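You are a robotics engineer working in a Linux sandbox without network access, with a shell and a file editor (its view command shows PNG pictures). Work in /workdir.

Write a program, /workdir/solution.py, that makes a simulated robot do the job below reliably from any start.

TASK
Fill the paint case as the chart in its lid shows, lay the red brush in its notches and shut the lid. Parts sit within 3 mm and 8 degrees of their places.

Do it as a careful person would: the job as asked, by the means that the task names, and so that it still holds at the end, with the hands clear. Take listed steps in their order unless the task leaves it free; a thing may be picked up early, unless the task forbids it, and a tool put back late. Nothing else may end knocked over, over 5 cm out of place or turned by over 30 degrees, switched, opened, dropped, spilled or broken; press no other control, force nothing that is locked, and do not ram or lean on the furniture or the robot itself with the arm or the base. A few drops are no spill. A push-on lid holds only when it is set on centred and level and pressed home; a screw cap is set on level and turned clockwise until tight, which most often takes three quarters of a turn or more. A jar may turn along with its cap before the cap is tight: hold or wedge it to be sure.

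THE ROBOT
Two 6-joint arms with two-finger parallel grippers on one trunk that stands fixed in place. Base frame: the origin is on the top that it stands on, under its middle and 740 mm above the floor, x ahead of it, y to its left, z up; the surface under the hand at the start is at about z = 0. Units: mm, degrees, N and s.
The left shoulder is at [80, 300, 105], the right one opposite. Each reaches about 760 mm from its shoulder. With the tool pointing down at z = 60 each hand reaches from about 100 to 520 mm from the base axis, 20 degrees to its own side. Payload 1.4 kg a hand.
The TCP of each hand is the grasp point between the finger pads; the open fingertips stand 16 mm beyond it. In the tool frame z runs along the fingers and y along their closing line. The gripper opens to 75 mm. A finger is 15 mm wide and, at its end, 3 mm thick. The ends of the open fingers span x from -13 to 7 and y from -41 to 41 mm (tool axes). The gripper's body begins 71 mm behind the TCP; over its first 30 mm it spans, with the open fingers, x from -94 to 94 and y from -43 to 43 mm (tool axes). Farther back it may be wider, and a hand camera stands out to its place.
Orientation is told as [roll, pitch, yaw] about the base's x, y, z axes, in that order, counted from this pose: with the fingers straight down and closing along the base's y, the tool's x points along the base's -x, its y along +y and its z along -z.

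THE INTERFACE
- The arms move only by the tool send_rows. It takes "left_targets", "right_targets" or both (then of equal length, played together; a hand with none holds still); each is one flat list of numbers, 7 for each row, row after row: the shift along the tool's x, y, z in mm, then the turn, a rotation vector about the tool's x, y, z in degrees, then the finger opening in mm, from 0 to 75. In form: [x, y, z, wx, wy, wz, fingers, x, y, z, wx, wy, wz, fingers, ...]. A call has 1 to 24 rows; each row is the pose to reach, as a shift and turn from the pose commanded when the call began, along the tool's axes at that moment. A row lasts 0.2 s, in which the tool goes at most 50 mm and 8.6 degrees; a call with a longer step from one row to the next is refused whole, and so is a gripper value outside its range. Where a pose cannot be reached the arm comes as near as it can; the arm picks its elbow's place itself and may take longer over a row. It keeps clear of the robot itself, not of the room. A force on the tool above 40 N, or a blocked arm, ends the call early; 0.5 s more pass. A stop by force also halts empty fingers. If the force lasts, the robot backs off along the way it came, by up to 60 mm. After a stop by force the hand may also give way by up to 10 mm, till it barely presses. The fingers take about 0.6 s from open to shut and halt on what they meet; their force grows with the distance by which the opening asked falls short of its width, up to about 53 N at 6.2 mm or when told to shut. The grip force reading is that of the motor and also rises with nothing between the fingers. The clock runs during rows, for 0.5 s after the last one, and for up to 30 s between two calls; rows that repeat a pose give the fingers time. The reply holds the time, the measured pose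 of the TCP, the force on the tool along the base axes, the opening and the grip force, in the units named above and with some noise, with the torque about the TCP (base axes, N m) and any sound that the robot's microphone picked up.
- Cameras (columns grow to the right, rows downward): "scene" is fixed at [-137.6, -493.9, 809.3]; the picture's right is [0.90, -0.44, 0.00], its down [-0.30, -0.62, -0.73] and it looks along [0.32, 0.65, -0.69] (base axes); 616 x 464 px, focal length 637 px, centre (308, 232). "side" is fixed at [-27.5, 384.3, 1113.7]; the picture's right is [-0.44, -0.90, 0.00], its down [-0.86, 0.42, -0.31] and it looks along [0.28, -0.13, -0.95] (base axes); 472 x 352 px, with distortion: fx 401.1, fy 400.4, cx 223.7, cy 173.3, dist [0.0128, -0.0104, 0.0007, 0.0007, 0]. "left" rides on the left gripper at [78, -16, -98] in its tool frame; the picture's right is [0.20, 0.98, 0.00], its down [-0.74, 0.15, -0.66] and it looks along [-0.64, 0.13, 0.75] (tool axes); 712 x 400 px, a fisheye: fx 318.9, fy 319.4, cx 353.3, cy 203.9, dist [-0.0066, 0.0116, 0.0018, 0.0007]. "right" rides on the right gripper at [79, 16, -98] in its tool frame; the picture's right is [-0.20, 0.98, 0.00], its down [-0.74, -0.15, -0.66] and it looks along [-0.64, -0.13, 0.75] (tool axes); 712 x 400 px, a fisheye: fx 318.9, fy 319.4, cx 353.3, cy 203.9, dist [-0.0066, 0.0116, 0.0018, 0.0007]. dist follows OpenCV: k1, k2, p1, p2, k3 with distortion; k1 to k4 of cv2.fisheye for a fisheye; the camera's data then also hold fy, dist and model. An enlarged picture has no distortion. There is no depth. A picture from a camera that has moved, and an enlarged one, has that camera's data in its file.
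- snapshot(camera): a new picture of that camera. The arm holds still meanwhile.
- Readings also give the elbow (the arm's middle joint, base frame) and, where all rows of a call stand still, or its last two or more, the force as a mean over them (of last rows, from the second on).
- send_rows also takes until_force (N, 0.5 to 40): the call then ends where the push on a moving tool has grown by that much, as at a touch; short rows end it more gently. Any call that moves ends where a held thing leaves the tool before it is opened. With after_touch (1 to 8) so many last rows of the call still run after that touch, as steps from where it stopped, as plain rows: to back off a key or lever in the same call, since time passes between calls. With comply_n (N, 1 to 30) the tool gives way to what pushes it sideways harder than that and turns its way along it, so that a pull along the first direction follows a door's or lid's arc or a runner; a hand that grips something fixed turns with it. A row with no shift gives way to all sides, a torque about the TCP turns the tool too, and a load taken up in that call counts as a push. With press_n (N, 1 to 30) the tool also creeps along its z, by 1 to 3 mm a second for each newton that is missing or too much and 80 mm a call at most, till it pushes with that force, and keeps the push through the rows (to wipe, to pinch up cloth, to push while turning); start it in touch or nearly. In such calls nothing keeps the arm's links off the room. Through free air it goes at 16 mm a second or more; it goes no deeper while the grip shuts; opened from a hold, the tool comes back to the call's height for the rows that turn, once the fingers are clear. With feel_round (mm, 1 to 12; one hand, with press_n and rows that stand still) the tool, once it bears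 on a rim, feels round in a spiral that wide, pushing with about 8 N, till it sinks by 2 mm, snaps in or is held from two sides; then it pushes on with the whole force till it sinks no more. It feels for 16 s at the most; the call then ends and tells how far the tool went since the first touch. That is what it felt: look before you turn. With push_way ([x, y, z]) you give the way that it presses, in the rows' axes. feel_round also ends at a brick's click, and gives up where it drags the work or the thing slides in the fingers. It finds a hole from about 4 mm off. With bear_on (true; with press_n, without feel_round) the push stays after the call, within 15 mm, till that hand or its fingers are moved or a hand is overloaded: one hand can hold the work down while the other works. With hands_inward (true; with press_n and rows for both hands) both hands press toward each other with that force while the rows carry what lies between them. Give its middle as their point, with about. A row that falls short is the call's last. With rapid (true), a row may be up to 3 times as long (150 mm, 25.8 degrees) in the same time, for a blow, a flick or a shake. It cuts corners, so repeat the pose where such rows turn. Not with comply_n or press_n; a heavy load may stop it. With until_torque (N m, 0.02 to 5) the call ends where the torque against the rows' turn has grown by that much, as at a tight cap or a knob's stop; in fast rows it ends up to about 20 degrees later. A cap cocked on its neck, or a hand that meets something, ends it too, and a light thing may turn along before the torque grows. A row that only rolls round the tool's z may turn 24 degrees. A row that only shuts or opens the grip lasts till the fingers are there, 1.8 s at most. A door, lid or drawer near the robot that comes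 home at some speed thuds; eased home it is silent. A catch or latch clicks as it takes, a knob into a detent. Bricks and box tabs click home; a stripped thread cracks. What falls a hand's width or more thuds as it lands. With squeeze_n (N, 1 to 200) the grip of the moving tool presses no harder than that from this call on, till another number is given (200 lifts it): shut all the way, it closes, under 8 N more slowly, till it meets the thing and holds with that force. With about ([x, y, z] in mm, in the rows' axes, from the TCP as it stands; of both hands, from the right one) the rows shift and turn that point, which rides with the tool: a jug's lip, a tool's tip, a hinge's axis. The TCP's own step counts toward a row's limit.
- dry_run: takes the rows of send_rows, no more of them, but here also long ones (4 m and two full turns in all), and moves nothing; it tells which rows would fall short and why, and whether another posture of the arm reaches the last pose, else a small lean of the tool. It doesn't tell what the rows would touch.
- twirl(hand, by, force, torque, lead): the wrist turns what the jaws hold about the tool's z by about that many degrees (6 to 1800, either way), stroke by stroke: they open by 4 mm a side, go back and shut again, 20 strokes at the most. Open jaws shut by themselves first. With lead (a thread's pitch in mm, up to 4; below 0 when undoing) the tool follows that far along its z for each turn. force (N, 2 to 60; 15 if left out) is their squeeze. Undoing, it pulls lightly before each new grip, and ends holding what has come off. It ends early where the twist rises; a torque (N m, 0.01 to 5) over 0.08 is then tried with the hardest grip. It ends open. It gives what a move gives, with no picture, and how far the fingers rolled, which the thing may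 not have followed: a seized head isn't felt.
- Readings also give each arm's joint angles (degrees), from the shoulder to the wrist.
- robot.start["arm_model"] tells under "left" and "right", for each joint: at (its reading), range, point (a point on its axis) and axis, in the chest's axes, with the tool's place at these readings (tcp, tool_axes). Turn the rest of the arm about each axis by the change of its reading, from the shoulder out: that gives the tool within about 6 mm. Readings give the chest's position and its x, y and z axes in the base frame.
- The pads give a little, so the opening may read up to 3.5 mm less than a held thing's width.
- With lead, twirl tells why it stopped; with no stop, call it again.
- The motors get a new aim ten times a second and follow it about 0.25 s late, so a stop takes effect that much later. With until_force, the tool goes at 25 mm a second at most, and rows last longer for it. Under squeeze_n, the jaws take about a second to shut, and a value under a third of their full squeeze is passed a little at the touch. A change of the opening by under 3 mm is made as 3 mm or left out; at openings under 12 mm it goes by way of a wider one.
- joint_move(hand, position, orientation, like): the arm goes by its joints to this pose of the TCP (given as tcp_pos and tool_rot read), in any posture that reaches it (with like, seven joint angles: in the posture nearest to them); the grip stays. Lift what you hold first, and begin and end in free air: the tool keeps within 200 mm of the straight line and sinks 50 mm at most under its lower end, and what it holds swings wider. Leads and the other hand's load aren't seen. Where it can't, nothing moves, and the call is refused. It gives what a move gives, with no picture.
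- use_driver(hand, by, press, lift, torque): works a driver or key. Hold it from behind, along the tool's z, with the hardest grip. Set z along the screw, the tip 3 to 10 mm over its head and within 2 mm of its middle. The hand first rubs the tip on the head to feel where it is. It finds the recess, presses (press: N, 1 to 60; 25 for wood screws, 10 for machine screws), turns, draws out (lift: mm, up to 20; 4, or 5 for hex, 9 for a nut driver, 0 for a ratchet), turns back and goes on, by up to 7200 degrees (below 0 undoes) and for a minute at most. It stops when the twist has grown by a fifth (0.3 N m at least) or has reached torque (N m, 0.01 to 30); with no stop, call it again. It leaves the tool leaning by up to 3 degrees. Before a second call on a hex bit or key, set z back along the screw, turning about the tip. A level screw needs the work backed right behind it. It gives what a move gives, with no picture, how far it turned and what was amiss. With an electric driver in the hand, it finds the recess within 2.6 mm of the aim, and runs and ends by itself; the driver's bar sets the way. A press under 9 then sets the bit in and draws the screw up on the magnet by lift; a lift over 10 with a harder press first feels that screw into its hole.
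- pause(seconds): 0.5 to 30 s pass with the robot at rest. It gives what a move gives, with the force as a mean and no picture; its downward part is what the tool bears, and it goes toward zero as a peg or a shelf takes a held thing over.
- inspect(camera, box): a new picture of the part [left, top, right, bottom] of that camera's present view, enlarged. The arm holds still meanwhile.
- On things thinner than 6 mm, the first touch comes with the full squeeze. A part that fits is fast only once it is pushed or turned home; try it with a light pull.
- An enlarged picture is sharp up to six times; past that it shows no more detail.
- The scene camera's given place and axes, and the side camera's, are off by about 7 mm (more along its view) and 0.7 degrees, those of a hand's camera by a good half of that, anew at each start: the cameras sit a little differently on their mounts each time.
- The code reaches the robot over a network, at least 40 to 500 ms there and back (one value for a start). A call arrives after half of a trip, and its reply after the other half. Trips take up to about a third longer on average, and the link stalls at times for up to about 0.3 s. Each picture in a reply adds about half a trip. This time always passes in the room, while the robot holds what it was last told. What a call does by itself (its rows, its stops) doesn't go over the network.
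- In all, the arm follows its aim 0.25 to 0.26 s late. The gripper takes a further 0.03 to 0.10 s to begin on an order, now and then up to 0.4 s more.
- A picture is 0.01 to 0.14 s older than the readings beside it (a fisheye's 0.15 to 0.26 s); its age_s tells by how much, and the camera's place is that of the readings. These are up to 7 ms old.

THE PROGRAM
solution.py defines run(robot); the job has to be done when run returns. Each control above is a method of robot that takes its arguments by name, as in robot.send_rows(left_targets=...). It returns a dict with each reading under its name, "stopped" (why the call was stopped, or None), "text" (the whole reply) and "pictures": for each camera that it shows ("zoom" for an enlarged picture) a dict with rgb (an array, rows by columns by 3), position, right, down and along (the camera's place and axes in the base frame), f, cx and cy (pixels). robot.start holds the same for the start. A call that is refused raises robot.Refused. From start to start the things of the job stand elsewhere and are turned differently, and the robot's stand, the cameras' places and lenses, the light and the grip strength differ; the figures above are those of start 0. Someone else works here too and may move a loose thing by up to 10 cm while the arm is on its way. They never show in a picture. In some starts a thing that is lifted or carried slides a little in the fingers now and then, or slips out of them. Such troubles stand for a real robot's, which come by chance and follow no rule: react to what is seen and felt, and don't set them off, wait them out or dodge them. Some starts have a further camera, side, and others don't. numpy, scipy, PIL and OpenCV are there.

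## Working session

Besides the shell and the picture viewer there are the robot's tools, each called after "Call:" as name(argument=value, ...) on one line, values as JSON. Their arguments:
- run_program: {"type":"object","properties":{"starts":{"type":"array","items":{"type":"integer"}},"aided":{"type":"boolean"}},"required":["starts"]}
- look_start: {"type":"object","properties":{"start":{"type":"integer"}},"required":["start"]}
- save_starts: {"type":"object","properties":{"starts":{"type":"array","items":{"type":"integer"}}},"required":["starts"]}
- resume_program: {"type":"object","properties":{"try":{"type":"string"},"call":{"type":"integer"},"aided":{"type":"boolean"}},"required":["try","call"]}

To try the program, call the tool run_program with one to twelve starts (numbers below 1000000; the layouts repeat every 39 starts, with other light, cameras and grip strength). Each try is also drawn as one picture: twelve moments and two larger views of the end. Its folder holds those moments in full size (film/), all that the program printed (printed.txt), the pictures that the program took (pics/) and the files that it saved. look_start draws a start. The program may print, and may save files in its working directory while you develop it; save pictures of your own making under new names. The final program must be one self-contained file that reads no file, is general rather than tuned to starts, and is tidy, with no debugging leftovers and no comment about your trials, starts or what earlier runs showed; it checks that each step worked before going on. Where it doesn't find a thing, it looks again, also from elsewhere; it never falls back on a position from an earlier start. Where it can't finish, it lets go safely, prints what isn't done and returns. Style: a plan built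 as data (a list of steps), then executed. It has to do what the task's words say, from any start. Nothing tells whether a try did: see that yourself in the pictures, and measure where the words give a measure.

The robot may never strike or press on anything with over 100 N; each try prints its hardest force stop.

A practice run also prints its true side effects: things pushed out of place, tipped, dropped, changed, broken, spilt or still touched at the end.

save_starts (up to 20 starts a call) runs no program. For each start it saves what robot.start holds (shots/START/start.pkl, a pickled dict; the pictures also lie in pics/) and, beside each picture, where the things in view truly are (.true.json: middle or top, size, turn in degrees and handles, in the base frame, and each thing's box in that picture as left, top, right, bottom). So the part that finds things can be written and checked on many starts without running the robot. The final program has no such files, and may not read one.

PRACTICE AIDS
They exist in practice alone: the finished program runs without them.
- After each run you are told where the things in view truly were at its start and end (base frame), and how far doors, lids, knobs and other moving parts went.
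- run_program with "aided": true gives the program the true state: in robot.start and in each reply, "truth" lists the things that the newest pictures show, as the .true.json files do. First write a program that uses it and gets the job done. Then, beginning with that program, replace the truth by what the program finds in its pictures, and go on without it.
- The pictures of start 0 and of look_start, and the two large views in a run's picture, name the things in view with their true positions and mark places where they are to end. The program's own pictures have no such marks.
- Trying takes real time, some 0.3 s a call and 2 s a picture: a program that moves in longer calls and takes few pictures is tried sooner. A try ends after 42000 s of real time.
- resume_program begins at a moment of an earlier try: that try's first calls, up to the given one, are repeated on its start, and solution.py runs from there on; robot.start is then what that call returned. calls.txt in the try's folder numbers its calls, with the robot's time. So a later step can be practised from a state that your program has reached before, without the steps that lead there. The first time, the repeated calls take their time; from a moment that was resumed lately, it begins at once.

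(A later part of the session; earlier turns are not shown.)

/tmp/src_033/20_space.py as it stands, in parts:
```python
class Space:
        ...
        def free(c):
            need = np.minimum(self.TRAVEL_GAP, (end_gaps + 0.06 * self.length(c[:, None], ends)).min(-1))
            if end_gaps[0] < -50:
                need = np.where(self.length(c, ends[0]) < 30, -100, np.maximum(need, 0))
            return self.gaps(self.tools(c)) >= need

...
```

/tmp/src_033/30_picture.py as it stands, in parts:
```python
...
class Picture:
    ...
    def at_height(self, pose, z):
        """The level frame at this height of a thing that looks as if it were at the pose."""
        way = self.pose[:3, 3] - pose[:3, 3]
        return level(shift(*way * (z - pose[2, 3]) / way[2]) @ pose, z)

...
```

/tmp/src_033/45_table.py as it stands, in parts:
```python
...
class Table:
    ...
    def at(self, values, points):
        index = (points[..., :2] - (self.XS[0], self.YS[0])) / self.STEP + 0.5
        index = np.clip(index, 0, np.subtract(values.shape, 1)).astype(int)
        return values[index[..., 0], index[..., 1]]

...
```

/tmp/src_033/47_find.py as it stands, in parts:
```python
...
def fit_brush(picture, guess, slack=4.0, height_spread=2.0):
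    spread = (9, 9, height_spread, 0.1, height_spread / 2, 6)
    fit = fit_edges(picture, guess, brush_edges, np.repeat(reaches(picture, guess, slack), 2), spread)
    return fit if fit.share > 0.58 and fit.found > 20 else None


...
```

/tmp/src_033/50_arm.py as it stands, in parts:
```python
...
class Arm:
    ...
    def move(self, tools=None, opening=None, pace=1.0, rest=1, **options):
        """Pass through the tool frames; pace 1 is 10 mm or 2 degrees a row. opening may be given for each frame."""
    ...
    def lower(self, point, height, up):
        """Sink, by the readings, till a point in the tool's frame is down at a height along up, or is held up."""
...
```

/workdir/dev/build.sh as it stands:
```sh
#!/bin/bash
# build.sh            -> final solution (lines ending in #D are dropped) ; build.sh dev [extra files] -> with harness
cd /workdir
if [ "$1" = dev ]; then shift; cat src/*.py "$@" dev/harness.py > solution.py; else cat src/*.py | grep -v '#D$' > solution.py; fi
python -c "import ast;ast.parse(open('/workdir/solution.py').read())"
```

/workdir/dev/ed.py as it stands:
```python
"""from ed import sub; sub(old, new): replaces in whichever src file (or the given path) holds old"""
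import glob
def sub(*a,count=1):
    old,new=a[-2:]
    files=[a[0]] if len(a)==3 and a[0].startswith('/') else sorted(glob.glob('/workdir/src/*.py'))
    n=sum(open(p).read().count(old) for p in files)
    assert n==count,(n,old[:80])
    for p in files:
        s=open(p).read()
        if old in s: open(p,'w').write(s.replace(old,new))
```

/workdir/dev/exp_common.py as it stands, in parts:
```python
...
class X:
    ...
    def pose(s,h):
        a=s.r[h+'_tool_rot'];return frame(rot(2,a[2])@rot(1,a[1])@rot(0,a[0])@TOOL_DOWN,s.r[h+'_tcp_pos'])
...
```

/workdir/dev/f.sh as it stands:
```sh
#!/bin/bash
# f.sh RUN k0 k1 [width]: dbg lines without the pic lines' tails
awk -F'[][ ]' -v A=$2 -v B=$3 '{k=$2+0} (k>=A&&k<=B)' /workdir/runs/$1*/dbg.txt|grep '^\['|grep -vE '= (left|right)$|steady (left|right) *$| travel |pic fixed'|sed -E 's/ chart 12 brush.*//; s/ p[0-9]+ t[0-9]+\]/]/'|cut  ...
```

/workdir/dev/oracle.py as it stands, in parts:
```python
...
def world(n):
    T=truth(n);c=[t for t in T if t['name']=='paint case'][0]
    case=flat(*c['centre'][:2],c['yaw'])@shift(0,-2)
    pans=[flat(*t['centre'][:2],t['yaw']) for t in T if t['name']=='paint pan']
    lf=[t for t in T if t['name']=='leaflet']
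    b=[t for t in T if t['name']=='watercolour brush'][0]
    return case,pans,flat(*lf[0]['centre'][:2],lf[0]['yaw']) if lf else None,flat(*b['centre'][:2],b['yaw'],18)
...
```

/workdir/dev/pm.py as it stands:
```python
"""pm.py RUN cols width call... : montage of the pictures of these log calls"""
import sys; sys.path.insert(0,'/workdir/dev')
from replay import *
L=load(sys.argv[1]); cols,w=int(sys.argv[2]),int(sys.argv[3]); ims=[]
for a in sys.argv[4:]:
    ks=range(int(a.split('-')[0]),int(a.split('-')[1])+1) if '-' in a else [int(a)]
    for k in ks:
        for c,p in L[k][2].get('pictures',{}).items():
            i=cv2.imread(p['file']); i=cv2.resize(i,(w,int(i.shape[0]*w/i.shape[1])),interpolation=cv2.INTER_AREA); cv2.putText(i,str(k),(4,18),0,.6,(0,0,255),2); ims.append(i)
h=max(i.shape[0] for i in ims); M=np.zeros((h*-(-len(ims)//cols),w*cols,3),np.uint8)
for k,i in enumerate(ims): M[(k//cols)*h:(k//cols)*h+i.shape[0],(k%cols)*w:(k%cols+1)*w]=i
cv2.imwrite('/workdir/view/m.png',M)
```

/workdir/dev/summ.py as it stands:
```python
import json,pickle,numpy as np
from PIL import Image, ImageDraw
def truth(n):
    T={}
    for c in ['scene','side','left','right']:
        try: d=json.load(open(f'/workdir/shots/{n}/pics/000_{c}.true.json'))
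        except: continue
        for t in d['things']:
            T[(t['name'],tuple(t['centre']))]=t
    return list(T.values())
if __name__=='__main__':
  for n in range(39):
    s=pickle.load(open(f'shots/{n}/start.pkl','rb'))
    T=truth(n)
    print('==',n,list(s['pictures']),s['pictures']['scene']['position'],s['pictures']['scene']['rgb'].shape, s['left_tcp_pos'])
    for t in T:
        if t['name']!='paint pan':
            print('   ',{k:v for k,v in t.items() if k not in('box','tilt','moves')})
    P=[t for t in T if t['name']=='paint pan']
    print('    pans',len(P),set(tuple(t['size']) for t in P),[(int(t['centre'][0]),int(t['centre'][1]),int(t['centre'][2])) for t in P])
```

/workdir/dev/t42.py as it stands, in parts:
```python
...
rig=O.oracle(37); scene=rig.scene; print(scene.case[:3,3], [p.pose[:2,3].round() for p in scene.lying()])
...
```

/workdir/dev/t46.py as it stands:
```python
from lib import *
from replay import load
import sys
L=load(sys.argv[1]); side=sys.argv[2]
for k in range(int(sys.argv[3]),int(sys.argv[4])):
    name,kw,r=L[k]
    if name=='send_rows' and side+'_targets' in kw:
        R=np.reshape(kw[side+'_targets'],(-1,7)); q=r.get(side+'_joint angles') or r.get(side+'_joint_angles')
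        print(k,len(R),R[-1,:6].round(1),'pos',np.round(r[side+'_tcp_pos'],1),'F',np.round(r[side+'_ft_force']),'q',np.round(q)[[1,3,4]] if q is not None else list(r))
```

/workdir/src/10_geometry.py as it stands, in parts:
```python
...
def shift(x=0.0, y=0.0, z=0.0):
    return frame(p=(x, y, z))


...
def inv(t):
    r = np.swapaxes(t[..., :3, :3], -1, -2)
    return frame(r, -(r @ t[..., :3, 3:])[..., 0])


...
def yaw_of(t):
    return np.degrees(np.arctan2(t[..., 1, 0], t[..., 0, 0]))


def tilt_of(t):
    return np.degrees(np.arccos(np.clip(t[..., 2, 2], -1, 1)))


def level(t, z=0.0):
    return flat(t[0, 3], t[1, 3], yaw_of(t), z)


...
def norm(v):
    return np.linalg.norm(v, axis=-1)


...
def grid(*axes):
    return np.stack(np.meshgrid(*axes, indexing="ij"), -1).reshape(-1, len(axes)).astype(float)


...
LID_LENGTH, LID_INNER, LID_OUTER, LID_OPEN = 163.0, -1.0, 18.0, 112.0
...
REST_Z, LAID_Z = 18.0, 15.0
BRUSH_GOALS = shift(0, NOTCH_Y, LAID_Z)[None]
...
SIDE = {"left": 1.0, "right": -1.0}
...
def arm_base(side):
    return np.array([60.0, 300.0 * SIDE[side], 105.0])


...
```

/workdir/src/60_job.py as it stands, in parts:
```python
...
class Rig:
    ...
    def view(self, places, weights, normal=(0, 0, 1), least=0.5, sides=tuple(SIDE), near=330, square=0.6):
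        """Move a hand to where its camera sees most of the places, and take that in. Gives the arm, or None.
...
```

```bash
cd /workdir/dev; grep -n "def at_height" -A8 ../src/30_picture.py; cat oracle.py | head -40; cat ../src/45_table.py
```

```text
93:    def at_height(self, pose, z):
94-        """The level frame at this height of a thing that looks as if it were at the pose."""
95-        way = self.pose[:3, 3] - pose[:3, 3]
96-        return level(shift(*way * (z - pose[2, 3]) / way[2]) @ pose, z)
97-
98-    def shows(self, pixels, border=2):
99-        inside = ((pixels >= border) & (pixels < self.size - 1 - border)).all(-1)
100-        at = np.where(inside[..., None], pixels, 0).astype(int)
101-        return inside & (self.hidden[at[..., 1], at[..., 0]] == 0)
"""A Rig set up from the truth of a saved start, for planner tests."""
from lib import *
from summ import truth
def world(n):
    T=truth(n);c=[t for t in T if t['name']=='paint case'][0]
    case=flat(*c['centre'][:2],c['yaw'])@shift(0,-2)
    pans=[flat(*t['centre'][:2],t['yaw']) for t in T if t['name']=='paint pan']
    lf=[t for t in T if t['name']=='leaflet']
    b=[t for t in T if t['name']=='watercolour brush'][0]
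    return case,pans,flat(*lf[0]['centre'][:2],lf[0]['yaw']) if lf else None,flat(*b['centre'][:2],b['yaw'],18)
def oracle(n):
    s=pickle.load(open(f'/workdir/shots/{n}/start.pkl','rb'))
    class R: start=s
    rig=Rig(R); sc=rig.scene; case,pans,lf,brush=world(n)
    sc.case,sc.case_doubt=case,3; sc.pans=[Pan(p,3,[(1,np.ones(3))]) for p in pans]; sc.brush=Brush(brush,3); sc.rest=level(brush)
    C=Table.CELLS; T=flat(320,{17:-26,22:-26,9:-128}.get(n,case[1,3]),0)
    if n in(2,33,35): T=flat(*{2:(283,88),33:(335,140),35:(320,110)}[n],-45)
    if n in(11,19,18,37): T=shift(-35)@T
    if lf is None: lf=T@flat(285,370,-90)
    L=apply(inv(lf),C.reshape(-1,3)).reshape(C.shape); U=apply(inv(T),C.reshape(-1,3)).reshape(C.shape)
    bare=(abs(U[...,0])<395)&(abs(U[...,1])<595)&~((abs(L[...,0])<215)&(L[...,1]>-101))
    sc.table.bare=bare; sc.table.unseen=0.3*~bare; sc.update_table()
    rig.reckoning.state*=0
    for a in rig.arms.values():
        a.read=a.sent=rig.berth(a)
    return rig


# ---------------------------------------------------------------------------
# The table top
# ---------------------------------------------------------------------------

def disc(radius):
    return cv2.getStructuringElement(cv2.MORPH_ELLIPSE, (2 * int(round(radius)) + 1,) * 2)


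class Table:
    """A map of where the top was seen bare. As an obstacle, it is every wide patch that was not.

    Beyond the top's outline those are walls; within it, the leaflet, which leans back from its long front edge.
    """

    STEP = 5.0
    XS, YS = np.arange(-450, 950, STEP), np.arange(-950, 950, STEP)
    CELLS = grid(XS, YS, (0,)).reshape(len(XS), len(YS), 3)
    TALL, WIDE, LEAN = 275.0, 150.0, 0.44
    top = np.inf

    def __init__(self):
        self.bare = np.zeros(self.CELLS.shape[:2], bool)
        self.unseen = np.ones(self.bare.shape)
        self.lean = np.zeros(3)
        self.to_tall = self.to_wall = self.to_edge = np.zeros(self.bare.shape)

    def add(self, picture, blockers):
        """Note the bare table that a picture shows, and where it shows something else."""
        green = cv2.morphologyEx(np.uint8(picture.kinds[GREEN] > 0.5), cv2.MORPH_CLOSE, disc(2))
        sure = cv2.erode(green, disc(0.7 * picture.skew * picture.focal[0]))
        pixels = picture.pixels(self.CELLS)
        shown = picture.shows(pixels) & (picture.doubt(self.CELLS) < 40)
        cells, pixels = self.CELLS[shown], pixels[shown]
        bare = np.zeros(self.bare.shape, np.uint8)
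        bare[shown] = picture.sample(pixels, sure)
        self.bare |= cv2.erode(bare, disc(picture.slack / self.STEP)) > 0
        plain = ramp(picture.sharpness(cells), 0.35, 0.7) * in_sight(cells, picture.pose[:3, 3], blockers)
        self.unseen[shown] *= 1 - plain * np.where(picture.sample(pixels, green) > 0, 0.98, 0.65)

    def under(self, boxes, margin):
        mask = np.zeros(self.bare.shape, np.uint8)
        for box in boxes:
            corners = (box.corners()[:, 1::-1] - (self.YS[0], self.XS[0])) / self.STEP
            cv2.fillConvexPoly(mask, cv2.convexHull(np.round(corners).astype(np.int32)), 1)
        return cv2.dilate(mask, disc(margin / self.STEP)) > 0

    def update(self, known):
        """Work the distances out anew; known are boxes that account for what is not bare."""
        _, labels, stats, _ = cv2.connectedComponentsWithStats(np.uint8(self.bare))
        low = self.bare & (stats[labels, cv2.CC_STAT_AREA] * self.STEP ** 2 > 4000) | self.under(known, 15)
        table = cv2.fillConvexPoly(np.zeros(low.shape, np.uint8), cv2.convexHull(cv2.findNonZero(np.uint8(low))), 1)
        room = np.maximum.accumulate(table[::-1])[::-1]
        doubtful = np.uint8(~low & (room == table))
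        wide = cv2.morphologyEx(doubtful, cv2.MORPH_OPEN, disc(self.WIDE / 2 / self.STEP))
        tall = doubtful & cv2.dilate(wide, disc(0.22 * self.WIDE / self.STEP))
        self.to_tall, self.to_wall, self.to_edge = self._signed(1 - tall), self._signed(room), self._signed(table)
        foot = (self.to_tall < 0) & (self.to_tall > -8) & (self.to_edge > 15) & (self.unseen < 0.6)
        self.lean = self.LEAN * self._across(self.CELLS[foot])

    def _across(self, cells):
        """The way, from the robot, across a long straight row of these cells; zero if there is none."""
        ways = rot(2, np.arange(-58, 59, 2)) @ (1.0, 0, 0)
        counts = [np.convolve(np.histogram(cells @ way, np.arange(0, 1000, 5))[0], np.ones(3)).max() for way in ways]
        return ways[np.argmax(np.convolve(counts, np.ones(5), "same"))] * (max(counts) * self.STEP > 270)

    def _signed(self, free):
        inside, outside = (cv2.distanceTransform(mask, cv2.DIST_L2, 5) for mask in (free, 1 - free))
        return self.STEP * (inside - outside)

    def at(self, values, points):
        index = (points[..., :2] - (self.XS[0], self.YS[0])) / self.STEP + 0.5
        index = np.clip(index, 0, np.subtract(values.shape, 1)).astype(int)
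        return values[index[..., 0], index[..., 1]]

    def distance(self, points):
        foot = points - self.lean * np.clip(points[..., 2:], 0, self.TALL)
        beside = np.maximum(self.at(self.to_tall, points), 0.9 * self.at(self.to_tall, foot))
        above = points[..., 2] - self.TALL
        tall = np.where((beside > 0) & (above > 0), np.hypot(beside, above), np.maximum(beside, above))
        return np.minimum(tall, self.at(self.to_wall, points))
```

```bash
cd /workdir/dev; cat > t49.py <<'E'
import oracle as O
from lib import *
D=[];M=[];LF=[]
for n in range(39):
    case,pans,lf,brush=O.world(n)
    for p in pans+[brush]:
        D.append((min(norm(p[:2,3]-arm_base(s)[:2]) for s in SIDE),norm(p[:2,3]),norm(p[:2,3]-case[:2,3]),*p[:2,3],n))
    if lf is not None: LF.append((n,*lf[:2,3].round(),round(min(norm(lf[:2,3]-arm_base(s)[:2]) for s in SIDE))))
D=np.array(D)
for c in range(5): print(np.sort(D[:,c])[[0,1,2,-3,-2,-1]].round())
print(D[np.argsort(-D[:,0])[:5]].round())
print(sorted(LF,key=lambda l:l[-1])[:8])
E
OMP_NUM_THREADS=1 python t49.py; cd ..; grep -h "pic " runs/033_*/dbg.txt | sed -E 's/.*pans ([0-9]+) as ([0-9]+).*/\1 \2/' | awk '{d=$1-$2; c[d]++} END{for(k in c) print k, c[k]}' | sort -n | head
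```

```text
[ 97. 100. 101. 587. 600. 628.]
[ 86.  89.  90. 715. 722. 752.]
[125. 127. 134. 490. 517. 540.]
[-118. -110.  -15.  626.  628.  636.]
[-536. -531. -521.  581.  586.  594.]
[[ 628.  638.  330.  636.  -51.   18.]
 [ 600.  600.  231.  599.   37.   25.]
 [ 587.  643.  281.  626. -145.    4.]
 [ 584.  596.  294.  593.   62.   32.]
 [ 579.  752.  390.  628.  413.   33.]]
[(11, np.float64(528.0), np.float64(330.0), 469), (19, np.float64(532.0), np.float64(415.0), 486), (7, np.float64(559.0), np.float64(325.0), 500), (37, np.float64(554.0), np.float64(378.0), 500), (18, np.float64(556.0), np.float64(386.0), 503), (4, np.float64(566.0), np.float64(333.0), 507), (21, np.float64(573.0), np.float64(313.0), 513), (34, np.float64(572.0), np.float64(239.0), 516)]
0 485
1 240
2 78
3 34
4 2
5 12
6 22
7 4
8 1
9 13
```

```bash
cd /workdir/dev; python - <<'E'
import oracle as O
from lib import *
case,pans,lf,brush=O.world(5); print(lf[:2,3],yaw_of(lf)); print([p[:2,3].round() for p in pans])
E
OMP_NUM_THREADS=1 python pm.py 33_83 2 600 471 473 475 477 >/dev/null 2>&1; ls -la ../view/m.png
```

```text
[608. 479.] -93.0
[array([ 289., -135.]), array([  87., -133.]), array([174., 109.]), array([ 459., -182.]), array([375., 348.]), array([163., 234.]), array([265., -15.]), array([ 273., -218.]), array([ 199., -104.]), array([348., 451.]), array([101., 469.])]
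-rw-r--r-- 1 agent agent 895911 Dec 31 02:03 ../view/m.png
```

View /workdir/view/m.png

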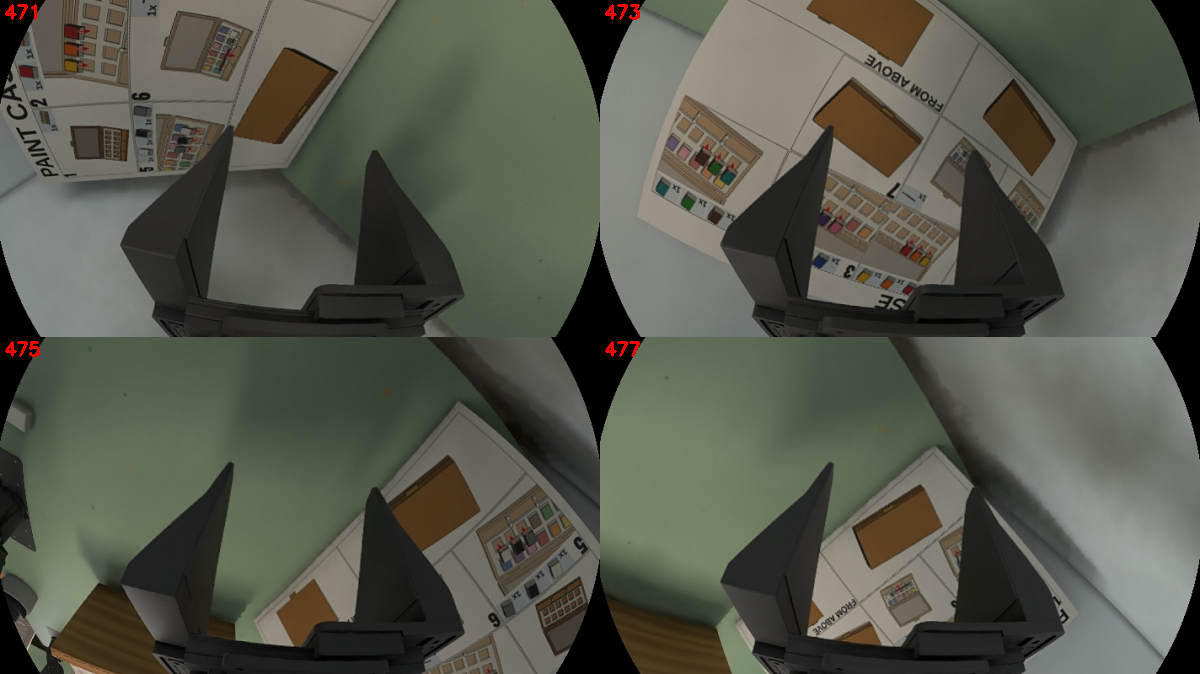

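```bash
cd /workdir/dev; PYTHONPATH=. python - <<'E'
from ed import sub
sub('''        else:
            round_it = part.pose[:3, 3] + grid(np.linspace(-120, 120, 7), np.linspace(-120, 120, 7), (0,))
            rig.view(round_it, 0.1 + scene.table.at(scene.table.unseen, round_it))
''','''        else:
            check_on(rig, part)
''')
sub('''def fetch(rig, wanted, goals):
''','''def check_on(rig, part):
    """Look round and at a part that seems out of reach. A standing pan that neither view shows is forgotten."""
    scene = rig.scene
    last_seen = {pan: pan.seen for pan in scene.pans if pan.stands}
    for steps in (np.linspace(-120, 120, 7), np.linspace(-20, 20, 7)):
        places = part.pose[:3, 3] + grid(steps, steps, (0,))
        rig.view(places, 0.1 + scene.table.at(scene.table.unseen, places))
    scene.pans = [pan for pan in scene.pans if pan is not part or pan.seen != last_seen.get(pan)]


def fetch(rig, wanted, goals):
''')
sub('''    free = inv(case) @ picture.pose @ seen
    fit = fit_brush(picture, case @ level(free, LAID_Z), 3.0, 0.3)
    laid = free if fit is None else inv(case) @ fit.pose
''','''    free = inv(case) @ picture.pose @ seen
    lowered = inv(case) @ picture.at_height(case @ free, (case @ BRUSH_GOALS[0])[2, 3])
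    fit = fit_brush(picture, case @ level(lowered, LAID_Z), 3.0, 0.3)
    laid = free if fit is None else inv(case) @ fit.pose
''')
sub('''                        and abs(free[2, 3] - LAID_Z) < 4 and tilt_of(free) < 3.5)''','''                        and abs(laid[2, 3] - LAID_Z) < 4 and tilt_of(laid) < 3.5)''')
E
cd ..; grep -h "laid " runs/03[0-3]_*/dbg.txt | cut -c1-120 | head -30; for s in 60 83 61 65 46 92 113 115; do echo == $s; grep -E '!!|STOP' runs/033_start$s/dbg.txt | sed -E 's/ p[0-9]+ t[0-9]+\]/]/; s/ +/ /g' | cut -c1-150 | head -8; done
```

```text
[545 p208 t945]    laid [  0.7 -55.5  15.9   0.   -0.7  -0.3] [  0.4 -55.6  15.2  -0.   -0.   -0.4]
[643 p253 t1224]    laid [ -0.5 -57.1  16.7   0.1  -0.3  -0.4] [ -0.8 -57.4  15.2  -0.   -0.   -0.4]
[568 p205 t1192]    laid [ -0.1 -57.7  16.3   0.3   2.    0.8] [  0.2 -57.6  15.1  -0.    0.    0.5]
[660 p251 t1435]    laid [  2.2 -55.8  16.4  -0.1   0.5   0.4] [  1.8 -56.2  15.2  -0.    0.1   0.6]
[536 p207 t1199]    laid [  2.  -57.9  12.    0.3  -4.6  -1. ] [  1.1 -58.5  14.9  -0.   -0.   -0.5]
[562 p217 t1249]    laid [  0.1 -57.1  15.8   0.1  -1.4  -0.5] [ -0.4 -57.2  15.2  -0.   -0.   -0.7]
[867 p372 t1476]    laid [  1.  -57.7  15.   -0.3  -1.   -0. ] [  1.  -57.7  15.1  -0.   -0.   -0.2]
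[755 p296 t1220]    laid [  1.  -58.2  15.8   0.1   1.1   0.1] [  1.4 -58.   15.2  -0.    0.1  -0.2]
[467 p183 t819]    laid [  1.2 -58.1  17.2  -0.2  -4.3  -0.1] [  1.2 -58.1  17.2  -0.2  -4.3  -0.1]
[491 p192 t856]    laid [ -0.2 -58.   14.8   0.1   0.6   0.1] [ -0.3 -58.   14.8  -0.    0.    0.1]
[501 p198 t1044]    laid [ -7.1 -54.9   7.4   0.2  -2.2  -0.9] [ -7.1 -54.9   7.4   0.2  -2.2  -0.9]
[551 p214 t1150]    laid [  0.2 -56.8  17.1   0.   -0.1   0.2] [ -0.2 -57.   15.3  -0.    0.    0.2]
[517 p193 t1116]    laid [  0.9 -56.5  14.2   0.    0.4   0.5] [ -0.4 -56.7  14.9   0.   -0.    0.4]
[513 p202 t919]    laid [  0.6 -57.7  16.6   0.1   0.    0.4] [ -0.1 -57.4  15.2  -0.    0.1   0.3]
[547 p205 t1077]    laid [-14.6 -54.2  -1.1   0.3   4.7   0.8] [-14.6 -54.2  -1.1   0.3   4.7   0.8]
[557 p210 t1104]   laid [  7.2 -56.3  15.9   0.4   0.3  -0.5] [  7.2 -56.3  15.1   0.    0.   -0.6]
[579 p218 t1140]    laid [  1.  -55.7  17.   -0.2   0.1  -0.1] [  0.1 -56.   15.3   0.    0.1   0.1]
[560 p208 t1113]    laid [ -0.7 -57.5  14.3  -0.2  -0.3   0.5] [ -0.8 -57.4  14.8  -0.    0.    0.5]
[543 p210 t1072]    laid [ -0.5 -57.2  16.2   0.2  -1.4   0.6] [ -0.2 -57.4  15.1  -0.    0.    0.3]
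[542 p203 t1299]    laid [  5.4 -56.4   9.2   0.2  -5.7  -0.8] [  0.4 -57.4  14.7   0.    0.1   0.6]
[547 p206 t1309]   laid [  2.9 -60.9   9.8   0.4  -1.5   1.4] [  2.9 -60.9   9.8   0.4  -1.5   1.4]
[568 p214 t1350]    laid [  0.6 -57.3  16.2  -0.2   2.7   1.4] [  0.8 -57.5  14.9  -0.    0.    0.7]
[501 p191 t948]    laid [  2.1 -58.   16.7   0.1  -5.8  -0.6] [  2.1 -58.   16.7   0.1  -5.8  -0.6]
[506 p194 t957]   laid [  0.5 -57.4  16.5   0.   -0.8  -0.1] [  0.1 -56.8  15.1  -0.   -0.    0.2]
== 60
[378] !! Moved the pan was not where it had been
[487] STOP send_rows stopped in row 1 (left hand): the force on the tool passed its limit at 40 N (the readings are from after the stop); the commande
[487] !! Setback stopped in row 1 (left hand): the force on the tool passed its limit at 40 N (the readings are from after the stop); the commanded po
== 83
[53] !! Setback the lid is not between the fingers
[158] !! Moved the pan was not where it had been
[516] !! Setback the pan does not sit in its well
[542] !! Setback the brush does not lie right in its notches
[547] !! Setback the brush does not lie right in its notches
== 61
[61] !! Setback the fingers did not close on the pan
== 65
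[303] !! Awkward the pan did not go into its well
== 46
[280] !! Awkward the pan did not go into its well
[547] !! Setback the brush does not lie right in its notches
[554] !! Moved the brush was not where it had been
[557] !! Setback the brush does not lie right in its notches
== 92
[434] !! Moved the case was not where it had been
[436] !! Awkward the pan cannot be put in as it is held
[501] !! Setback the brush does not lie right in its notches
== 113
== 115
```

```bash
cd /workdir; dev/f.sh 033_start60 470 492 130 | grep -vE 'colour|look_where'; cd dev; OMP_NUM_THREADS=1 python t46.py 33_60 left 483 488 | cut -c1-170; cd ..; echo; dev/f.sh 033_start61 50 66 130 | grep -vE 'colour|look_where'; echo;  dev/f.sh 033_start92 425 440 130 | grep -vE 'colour|look_where'
```

```text
[471]     pic left case None pans 2 as 1
[473]    pic left case None pans 2 as 1
[475]    close [ 0.  -1.1 -0.1  0.   1.2 -0.2] [0.3 0.2 0.3 1.7 0.9 0.3]
[477]    down [-0.7 -0.3  0.3  0.2  0.2 -0.4]
[479]   set_down left (158 -19 0 y-116 t0)
[482]      load 0.78/81 slipped 0.79/81 [-0.2  0.1 -0.2 -0.   0.8 -0.3]
[486]    let_go left 51.3
[487]     STOP send_rows stopped in row 1 (left hand): the force on the tool passed its limit at 40 N (the readings are from after
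[487]     !! Setback stopped in row 1 (left hand): the force on the tool passed its limit at 40 N (the readings are from after the
[489]   pic left case ('0.88', (6, 1)) pans 2 as 1
[489] attempt fill well 6 of the front row
[489]  pick pan(158 -18 0 y65 t0) Move(20.6 right w36 (-7 0 24 y180 t30) ->(526 -57 6 y6 t0))
[492]    pic right case ('0.91', (4, 0)) pans 2 as 1
483 5 [ 0.9 -0.2 28.6 -0.   0.  -0. ] pos [155.4 -27.1  29.7] F [-0. -0.  2.] q [24. 98. 57.]
484 4 [ 0.2 -0.   8.   0.   0.   0. ] pos [156.1 -27.4  25.8] F [ 0. -5. 14.] q [24. 98. 56.]
485 3 [ 0.1 -0.   4.   0.   0.   0. ] pos [156.2 -27.3  24.9] F [-0.  1. 18.] q [24. 98. 56.]
486 3 [ 0.1 -0.   3.1  0.   0.   0. ] pos [155.9 -25.   23.1] F [-2. -3. 25.] q [24. 99. 55.]
487 2 [0. 0. 0. 0. 0. 0.] pos [156.5 -25.8  20. ] F [-0. -0.  4.] q [24. 99. 55.]

[50]   confirm_seat right pan(587 -100 7 y167 t1) 0
[51]    lodged 0 [ 0.2  0.3 -0.2 -0.  -1.1  0.4]
[51] attempt fill well 2 of the back row
[51]  move_aside pan(242 -132 0 y40 t0) -inf = Move(57.8 right w36 (-1 0 23 y180 t0) ->(181 -183 0 y108 t0))
[51]  put_aside pan(242 -132 0 y40 t0) Move(57.8 right w36 (-1 0 23 y180 t0) ->(181 -183 0 y108 t0))
[51]   pick pan(242 -132 0 y40 t0) Move(57.8 right w36 (-1 0 23 y180 t0) ->(181 -183 0 y108 t0))
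[53]     pic right case ('0.80', (9, 0)) pans 11 as 11
[55]    pic right case None pans 11 as 11
[57]    close [ 0.6 -1.3  0.5  0.3  0.9 -0.6] [ 0.4 -0.2 -0.1 -2.1  0.4 -2.8]
[59]    down [ 0.3 -0.5 -1.3  0.   0.1 -0.1]
[61]    !! Setback the fingers did not close on the pan
[63]   pic right case None pans 11 as 11
[63] attempt fill well 2 of the back row
[63]  pick pan(301 -71 0 y43 t0) Move(20.2 right w36 (-7 0 24 y180 t30) ->(553 -91 6 y-13 t0))
[65]   pic right case ('0.81', (11, 0)) pans 11 as 11

[426]   pic right case ('0.92', (5, -1)) pans 3 as 1
[427]     load 0.68/85 slipped 0.89/80 [  5.1   0.    5.   -0.1 -10.7   0. ]
[427]   gaps [-3.   1.5] h 33.1 pan [  3.7   1.1  31.    0.3 -10.5  -0. ] held [ 4.8 -0.  16.8] 
[429]   gaps [2.8 2.5] h 6.3 pan [-2.1  2.   8.7  4.2  5.1 -0.3] held [ 4.9  0.  16.7] 
[434]   !! Moved the case was not where it had been
[436]   pic right case ('0.93', (5, 0)) pans 3 as 1
[436] attempt fill well 6 of the front row
[436]  seat_pan right 11
[436]   !! Awkward the pan cannot be put in as it is held
[436] attempt fill well 6 of the front row
[436]  set_down right
[439]     load 0.48/79 slipped 0.70/79 [ 1.4  0.2  1.1  0.2 -3.8  0.4]
```

```bash
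cd /workdir/dev; PYTHONPATH=. python - <<'E'
from ed import sub
sub('''        left = np.inf
        for _ in range(3):
''','''        left, sag = np.inf, (self.aim - self.tool)[:3, 3] @ up
        for _ in range(3):
''')
sub('''            self.move(shift(*-min(left, 8.0) * up) @ self.aim, pace=0.3)
''','''            self.move(shift(*-min(left, 8.0) * up) @ self.aim, pace=0.3)
        pressed = sag - (self.aim - self.tool)[:3, 3] @ up
        if pressed > 7:
            self.move(shift(*(pressed - 4) * up) @ self.aim, pace=0.3)
''')
E
cd ..; dev/f.sh 033_start83 36 110 150 | grep -vE 'colour|look_where|pic ' | head -50; cat src/64_lid.py
```

```text
[37] attempt see how much room there is
[37]  look_round [  +16] 5
[37]   view 8 
[37] attempt fetch out pans from behind the lid
[37]  best_hold [pan(166 253 0 y35 t0)] = Fork(right -122,-138 f1 [-37. -15.]>[-25.  15.] end 55 r46) (4s cpu)
[37]  take_lid Fork(right -122,-138 f1 [-37. -15.]>[-25.  15.] end 55 r46)
[45]   turn_lid Fork(right -122,-138 f1 [-37. -15.]>[-25.  15.] end 55 r46) 95.0 
[48]   lid width 19.1
[48]   turn_lid Fork(right -122,-138 f1 [-37. -15.]>[-25.  15.] end 55 r46) 55.0 
[53]   lid width 0.0
[53]   !! Setback the lid is not between the fingers
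[53]  leave_lid_open Fork(right -122,-138 f1 [-37. -15.]>[-25.  15.] end 55 r46) 
[53] attempt fetch out pans from behind the lid
[53]  best_hold [pan(457 283 0 y8 t0)] = Fork(right -122,-138 f1 [-47.  15.]>[-25.  15.] end 55 r43) (4s cpu)
[53]  take_lid Fork(right -122,-138 f1 [-47.  15.]>[-25.  15.] end 55 r43)
[60]   turn_lid Fork(right -122,-138 f1 [-47.  15.]>[-25.  15.] end 55 r43) 95.0 
[63]   lid width 24.4
[63]   turn_lid Fork(right -122,-138 f1 [-47.  15.]>[-25.  15.] end 55 r43) 55.0 
[68]   lid width 23.2
[68]  view 260 0.9
[70]  move_aside pan(348 291 0 y37 t0) = Move(25.4 left w36 (1 0 24 y180 t10) ->(186 384 0 y63 t0))
[70]  put_aside pan(348 291 0 y37 t0) Move(25.4 left w36 (1 0 24 y180 t10) ->(186 384 0 y63 t0))
[70]   pick pan(348 291 0 y37 t0) Move(25.4 left w36 (1 0 24 y180 t10) ->(186 384 0 y63 t0))
[75]    close [ 0.4 -1.1  0.2 -0.3  0.3 -0.5] [-0.8 -0.1  0.1 -0.7  0.5  2. ]
[77]    down [-0.1 -0.7 -0.8  0.1 -0.2 -0. ]
[79]   set_down left (186 384 0 y63 t0)
[81]      load 0.79/114 slipped 0.79/114 [-0.3  0.1 -0.5  0.2  0.   0.1]
[85]    let_go left 51.1 
[91]  leave_lid_open Fork(right -122,-138 f1 [-47.  15.]>[-25.  15.] end 55 r43)
[91]   turn_lid Fork(right -122,-138 f1 [-47.  15.]>[-25.  15.] end 55 r43) 112.0 
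[96] attempt fill well 1 of the back row
[96]  pick pan(288 -136 0 y-8 t0) Move(20.8 right w36 (-7 0 24 y180 t30) ->(276 168 6 y7 t0))
[100]   close [ 0.3 -0.4 -0.  -0.4 -0.2  0.2] [-0.3  0.7 -0.3  2.4 -1.5  3.8]
[102]   down [-0.6  1.7  0.5 -0.1 -0.4  0.3]
[104]  seat_pan right 0
[109]   gaps [0.8 2.2] h 25.7 pan [ 0.1  1.8 25.8  0.4  0.   0.6] held [ 7.   0.1 22.7] 


# ---------------------------------------------------------------------------
# Turning the lid
# ---------------------------------------------------------------------------

OVERLAP, PLAY, LET_DOWN = 17.0, 9.0, -4.0
# Frames on the lid's rim, with y pointing inward, at which it may be taken; each with its liking.
BRINKS = [(shift(x, -LID_LENGTH, LID_INNER), 0.0) for x in (-104, -90, -50, 50, 90, 104)] + [
    (flat(side * CASE_HALF[0], 25 - LID_LENGTH, 90 * side, LID_INNER), -4.0) for side in (-1, 1)]


def fork_frame(brink, flip, skew, slant, angle):
    """The tool frame, in the case's, and the opening that put the lid's brink between the fingers.

    The fingers are tipped out of the lid's plane by skew, and turned sideways by slant. Over the last degrees
    the lower one stays above the case's rim and slides out from under the lid; angles below 0 draw it on.
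    """
    edge = lid_frame(HERE, max(angle, 0)) @ brink
    axes, thick, skew = edge @ frame(rot(0, -skew)), LID_OUTER - LID_INNER, np.radians(skew)
    lean = max(0.1, -np.tan(skew))
    play = min(PLAY, 11 / lean)
    depth = max(OVERLAP, 12 + play * lean) + thick * max(0.0, -np.sin(skew))
    outer = play + max(thick * np.cos(skew), thick / np.cos(skew) + depth * np.tan(skew))
    inner = max(min(0.0, depth * np.tan(skew)) - PLAY * ramp(angle, 80, LID_OPEN), outer - 3 - OPEN)
    opening, tip = min(OPEN, outer - inner), apply(axes, (0, depth, inner))
    if tip[2] < TRAY_Z + 4:
        tip = apply(axes, (0, (TRAY_Z + 4 - edge[2, 3]) / axes[2, 1], 0)) + 3 * min(angle, 0) * edge[:3, 1]
    r = axes[:3, :3] @ rot(2, slant) @ rot(0, -90) @ rot(2, 90 + 90 * flip)
    return frame(r, tip + axes[:3, 2] * opening / 2) @ shift(z=-TIP_Z), opening


@dataclass
class Fork:
    """A way to turn the lid with its brink loosely between the open fingers, so that it can neither fall nor slam.

    first and last are the fingers' skew and slant with the lid open and at the angle end.
    """
    arm: Arm
    brink: np.ndarray
    flip: int
    first: np.ndarray
    last: np.ndarray
    end: float
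    rating: float

    def at(self, angle):
        skew, slant = self.last + (self.first - self.last) * ramp(angle, max(self.end, 0), LID_OPEN)
        return fork_frame(self.brink, self.flip, skew, slant, angle)

    def sweep(self, case, start, end, step):
        angles = np.linspace(start, end, int(abs(end - start) / step) + 2)
        tools, openings = zip(*map(self.at, angles))
        return angles, case @ np.array(tools), np.array(openings)

    def drawn_back(self, case, angle, distance):
        skew = self.first[0] if angle == LID_OPEN else self.last[0]
        way = fork_frame(self.brink, self.flip, skew, 0, angle)[0][:3, 2]
        return case @ shift(*-distance * way) @ self.at(angle)[0]


def lid_shell(case, angle):
    """The lid as a hollow tray with its tab."""
    lid, (x, y) = lid_frame(case, max(angle, 0)), (CASE_HALF[0], -LID_LENGTH)
    return [block(lid, low, high) for low, high in (
        ((-x, y, 13), (x, 0, LID_OUTER)), ((-x, y, LID_INNER), (x, y + 7, LID_OUTER)),
        ((-x, y, LID_INNER), (7 - x, 0, LID_OUTER)), ((x - 7, y, LID_INNER), (x, 0, LID_OUTER)),
        ((-19, y - 13, 8), (19, y, LID_OUTER + 1)))]


def rate_fork_frames(rig, arm, space, angle, tools, openings):
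    """How well a hand can stand at these frames with the lid at the angle; -inf if not at all."""
    room = space.room(tools)
    gaps = np.full(len(tools), -99.0)
    gaps[room > 4] = space.gaps(shift(z=8 * (angle < 20)) @ tools[room > 4])
    for k in np.flatnonzero(gaps > 2):
        gaps[k] = min(gaps[k], 8 + Space(arm, lid_shell(rig.scene.case, angle), openings[k]).gaps(tools[k])[0])
    return np.where(gaps > 2, np.minimum(gaps, 12) + 0.4 * np.minimum(room, 14), -np.inf)


def ways_to_fork(rig, end, sides=tuple(SIDE)):
    """Forks that can turn the lid from open to the angle, best first."""
    scene, found = rig.scene, []
    slants = range(-60, 61, 15)
    starts = grid((-47, -37, -24, -12, 0), slants)
    ends = grid([skew for skew in (-25, -12, 0, 15, 30, 37, 45, 55) if 30 <= skew + max(end, 0) <= 75], slants)
    for side in sides:
        arm, mate = rig.arms[side], rig.arms[other(side)]
        space = Space(arm, scene.low_blocks() + [scene.table], OPEN, None, mate.balls(rig.berth(mate)))

        def best(brink, flip, options, angle):
            tools, openings = zip(*(fork_frame(brink, flip, *option, angle) for option in options))
            tools = scene.case @ np.array(tools)
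            ratings = rate_fork_frames(rig, arm, space, angle, tools, openings) - 2 * space.dislike(tools)
            return best_first(ratings - 0.06 * np.abs(options[:, 1]) - (options[:, 0] / 40) ** 6, options)[:2]

        for (brink, liking), flip in itertools.product(BRINKS, (-1, 1)):
            firsts = best(brink, flip, starts, LID_OPEN)
            for (a, first), (b, last) in itertools.product(firsts, best(brink, flip, ends, end) if firsts else []):
                fork = Fork(arm, brink, flip, first, last, end, a + b + liking)
                stops = [(LID_OPEN, fork.drawn_back(scene.case, LID_OPEN, 40), OPEN),
                         *list(zip(*fork.sweep(scene.case, LID_OPEN, end, 14)))[1:-1]]
                fork.rating += min(rate_fork_frames(rig, arm, space, angle, tool[None], [opening])[0]
                                   for angle, tool, opening in stops)
                if fork.rating > -np.inf:
                    found.append(fork)
                    break
    return sorted(found, key=lambda fork: -fork.rating)


def take_lid(rig, fork):
    """Put the fingers round the open lid's edge and ease it forward."""
    arm, scene, case = fork.arm, rig.scene, rig.scene.case
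    rig.park(rig.arms[other(arm.side)])
    rig.travel(arm, fork.drawn_back(case, LID_OPEN, 40), OPEN, wary=True)
    rig.glance(arm)
    if shifted(case, scene.case):
        raise Moved("the case")
    arm.follow([fork.drawn_back(scene.case, LID_OPEN, distance) for distance in (33, 16, 0)], [OPEN] * 3, 1)
    for angle in (95.0, fork.end):
        turn_lid(rig, fork, angle)
        if angle > 20 and not feels_lid(arm):
            arm.spoilt.append(scene.case @ fork.at(LID_OPEN)[0])
            if angle == fork.end:
                arm.at_lid, scene.lid = None, LID_OPEN
            raise Setback("the lid is not between the fingers")


def turn_lid(rig, fork, angle):
    arm, scene = fork.arm, rig.scene
    angles, tools, openings = fork.sweep(scene.case, scene.lid, angle, 2.0)
    reached = -1
    try:
        arm.follow(tools, openings, 10)
    except Setback:
        reached = np.argmin(norm(tools[:, :3, 3] - arm.tool[:3, 3]))
        raise
    finally:
        arm.at_lid, scene.lid = tools[reached], max(angles[reached], 0)


def feels_lid(arm):
    """Whether the lid is between the fingers."""
    opening = arm.opening
    arm.move(opening=0, squeeze_n=4)
    width = arm.width
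    arm.move(opening=opening)
    dbg('lid width', width)  #D
    return width > 8


def leave_lid_open(rig, fork):
    arm, scene = fork.arm, rig.scene
    if arm.at_lid is not None:
        try:
            turn_lid(rig, fork, LID_OPEN)
        finally:
            arm.at_lid, scene.lid = None, LID_OPEN
        arm.move([fork.drawn_back(scene.case, LID_OPEN, distance) for distance in (0, 40)], OPEN)
        rig.glance(arm)


def imagine_held_lid(rig, fork, question):
    """The answer to a question about the scene, if the lid were held by this fork."""
    fork.arm.at_lid, rig.scene.lid = rig.scene.case @ fork.at(fork.end)[0], fork.end
    try:
        return question()
    finally:
        fork.arm.at_lid, rig.scene.lid = None, LID_OPEN


def best_hold(rig, parts):
    """The fork that leaves the other hand the best grips on parts behind the lid, or None."""
    def grips_left(fork, makeshift):
        return imagine_held_lid(rig, fork, lambda: [max(20 + best_grip(rig, part, makeshift), 0) for part in parts])

    kinds = [ways_to_fork(rig, angle, [side]) for side, angle in itertools.product(SIDE, (55.0, 30.0))]
    best, best_rating = None, -np.inf
    for makeshift, most in ((False, None), (True, 3)):
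        for fork in (fork for forks in kinds for fork in forks[:most]):
            grips = grips_left(fork, makeshift)
            rating = sum(grips) + 0.03 * fork.end + 0.5 * (fork.rating - 48)
            if any(grips) and rating > best_rating:
                best, best_rating = fork, rating
        if best_rating > 20 * len(parts):
            break
    return best
```

```bash
cd /workdir/dev; PYTHONPATH=. python - <<'E'
from ed import sub
sub('90 * side, LID_INNER), -4.0) for side','90 * side, LID_INNER), -10.0) for side')
E
cat allfake.sh; (OMP_NUM_THREADS=1 timeout 560 python fake.py -v 5 14 23 > /tmp/a.txt 2>&1 &) ; OMP_NUM_THREADS=1 timeout 560 python fake.py -v 26 27 17 > /tmp/b.txt 2>&1; sleep 5; grep -hE 'best_hold|^[0-9]+ |take_lid|!!' /tmp/a.txt /tmp/b.txt | cut -c1-150
```

```text
#!/bin/bash
cd /workdir/dev; export OMP_NUM_THREADS=1 OPENBLAS_NUM_THREADS=1
python fake.py "$@" $(seq 0 2 38) > /tmp/a.txt 2>&1 & python fake.py "$@" $(seq 1 2 38) > /tmp/b.txt 2>&1; wait
5 OK 72s 278 lid(r -50 55); via*4; lid(r -50 -4) {'z': (-1.0, 'pan[375 348]:move/lower/set_down/put_aside')}
14 OK 32s 250 lid(l -50 55); via*2; lid(r -104 -4) {'z': (-1.0, 'pan[ 143 -361]:move/lower/set_down/put_aside')}
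26 OK 28s 259 lid(l -104 55); via*3; lid(r -90 -4) {'z': (-1.0, 'pan[446 249]:move/lower/set_down/put_aside')}
27 OK 40s 239 lid(l -104 55); via; lid(r 90 -4) {'z': (-1.0, 'pan[ 489 -153]:move/lower/set_down/put_aside')}
17 OK 36s 273 via*6; lid(l 104 -4) {'z': (-1.0, 'pan[ 485 -286]:move/lower/set_down/put_aside')}
```

```bash
cd /workdir; sleep 20; grep -h '^23' /tmp/a.txt | cut -c1-150; dev/build.sh dev; cp -r src /tmp/src_034
nohup dev/allfake.sh > /dev/null 2>&1 &
```

```text
(no output)
```

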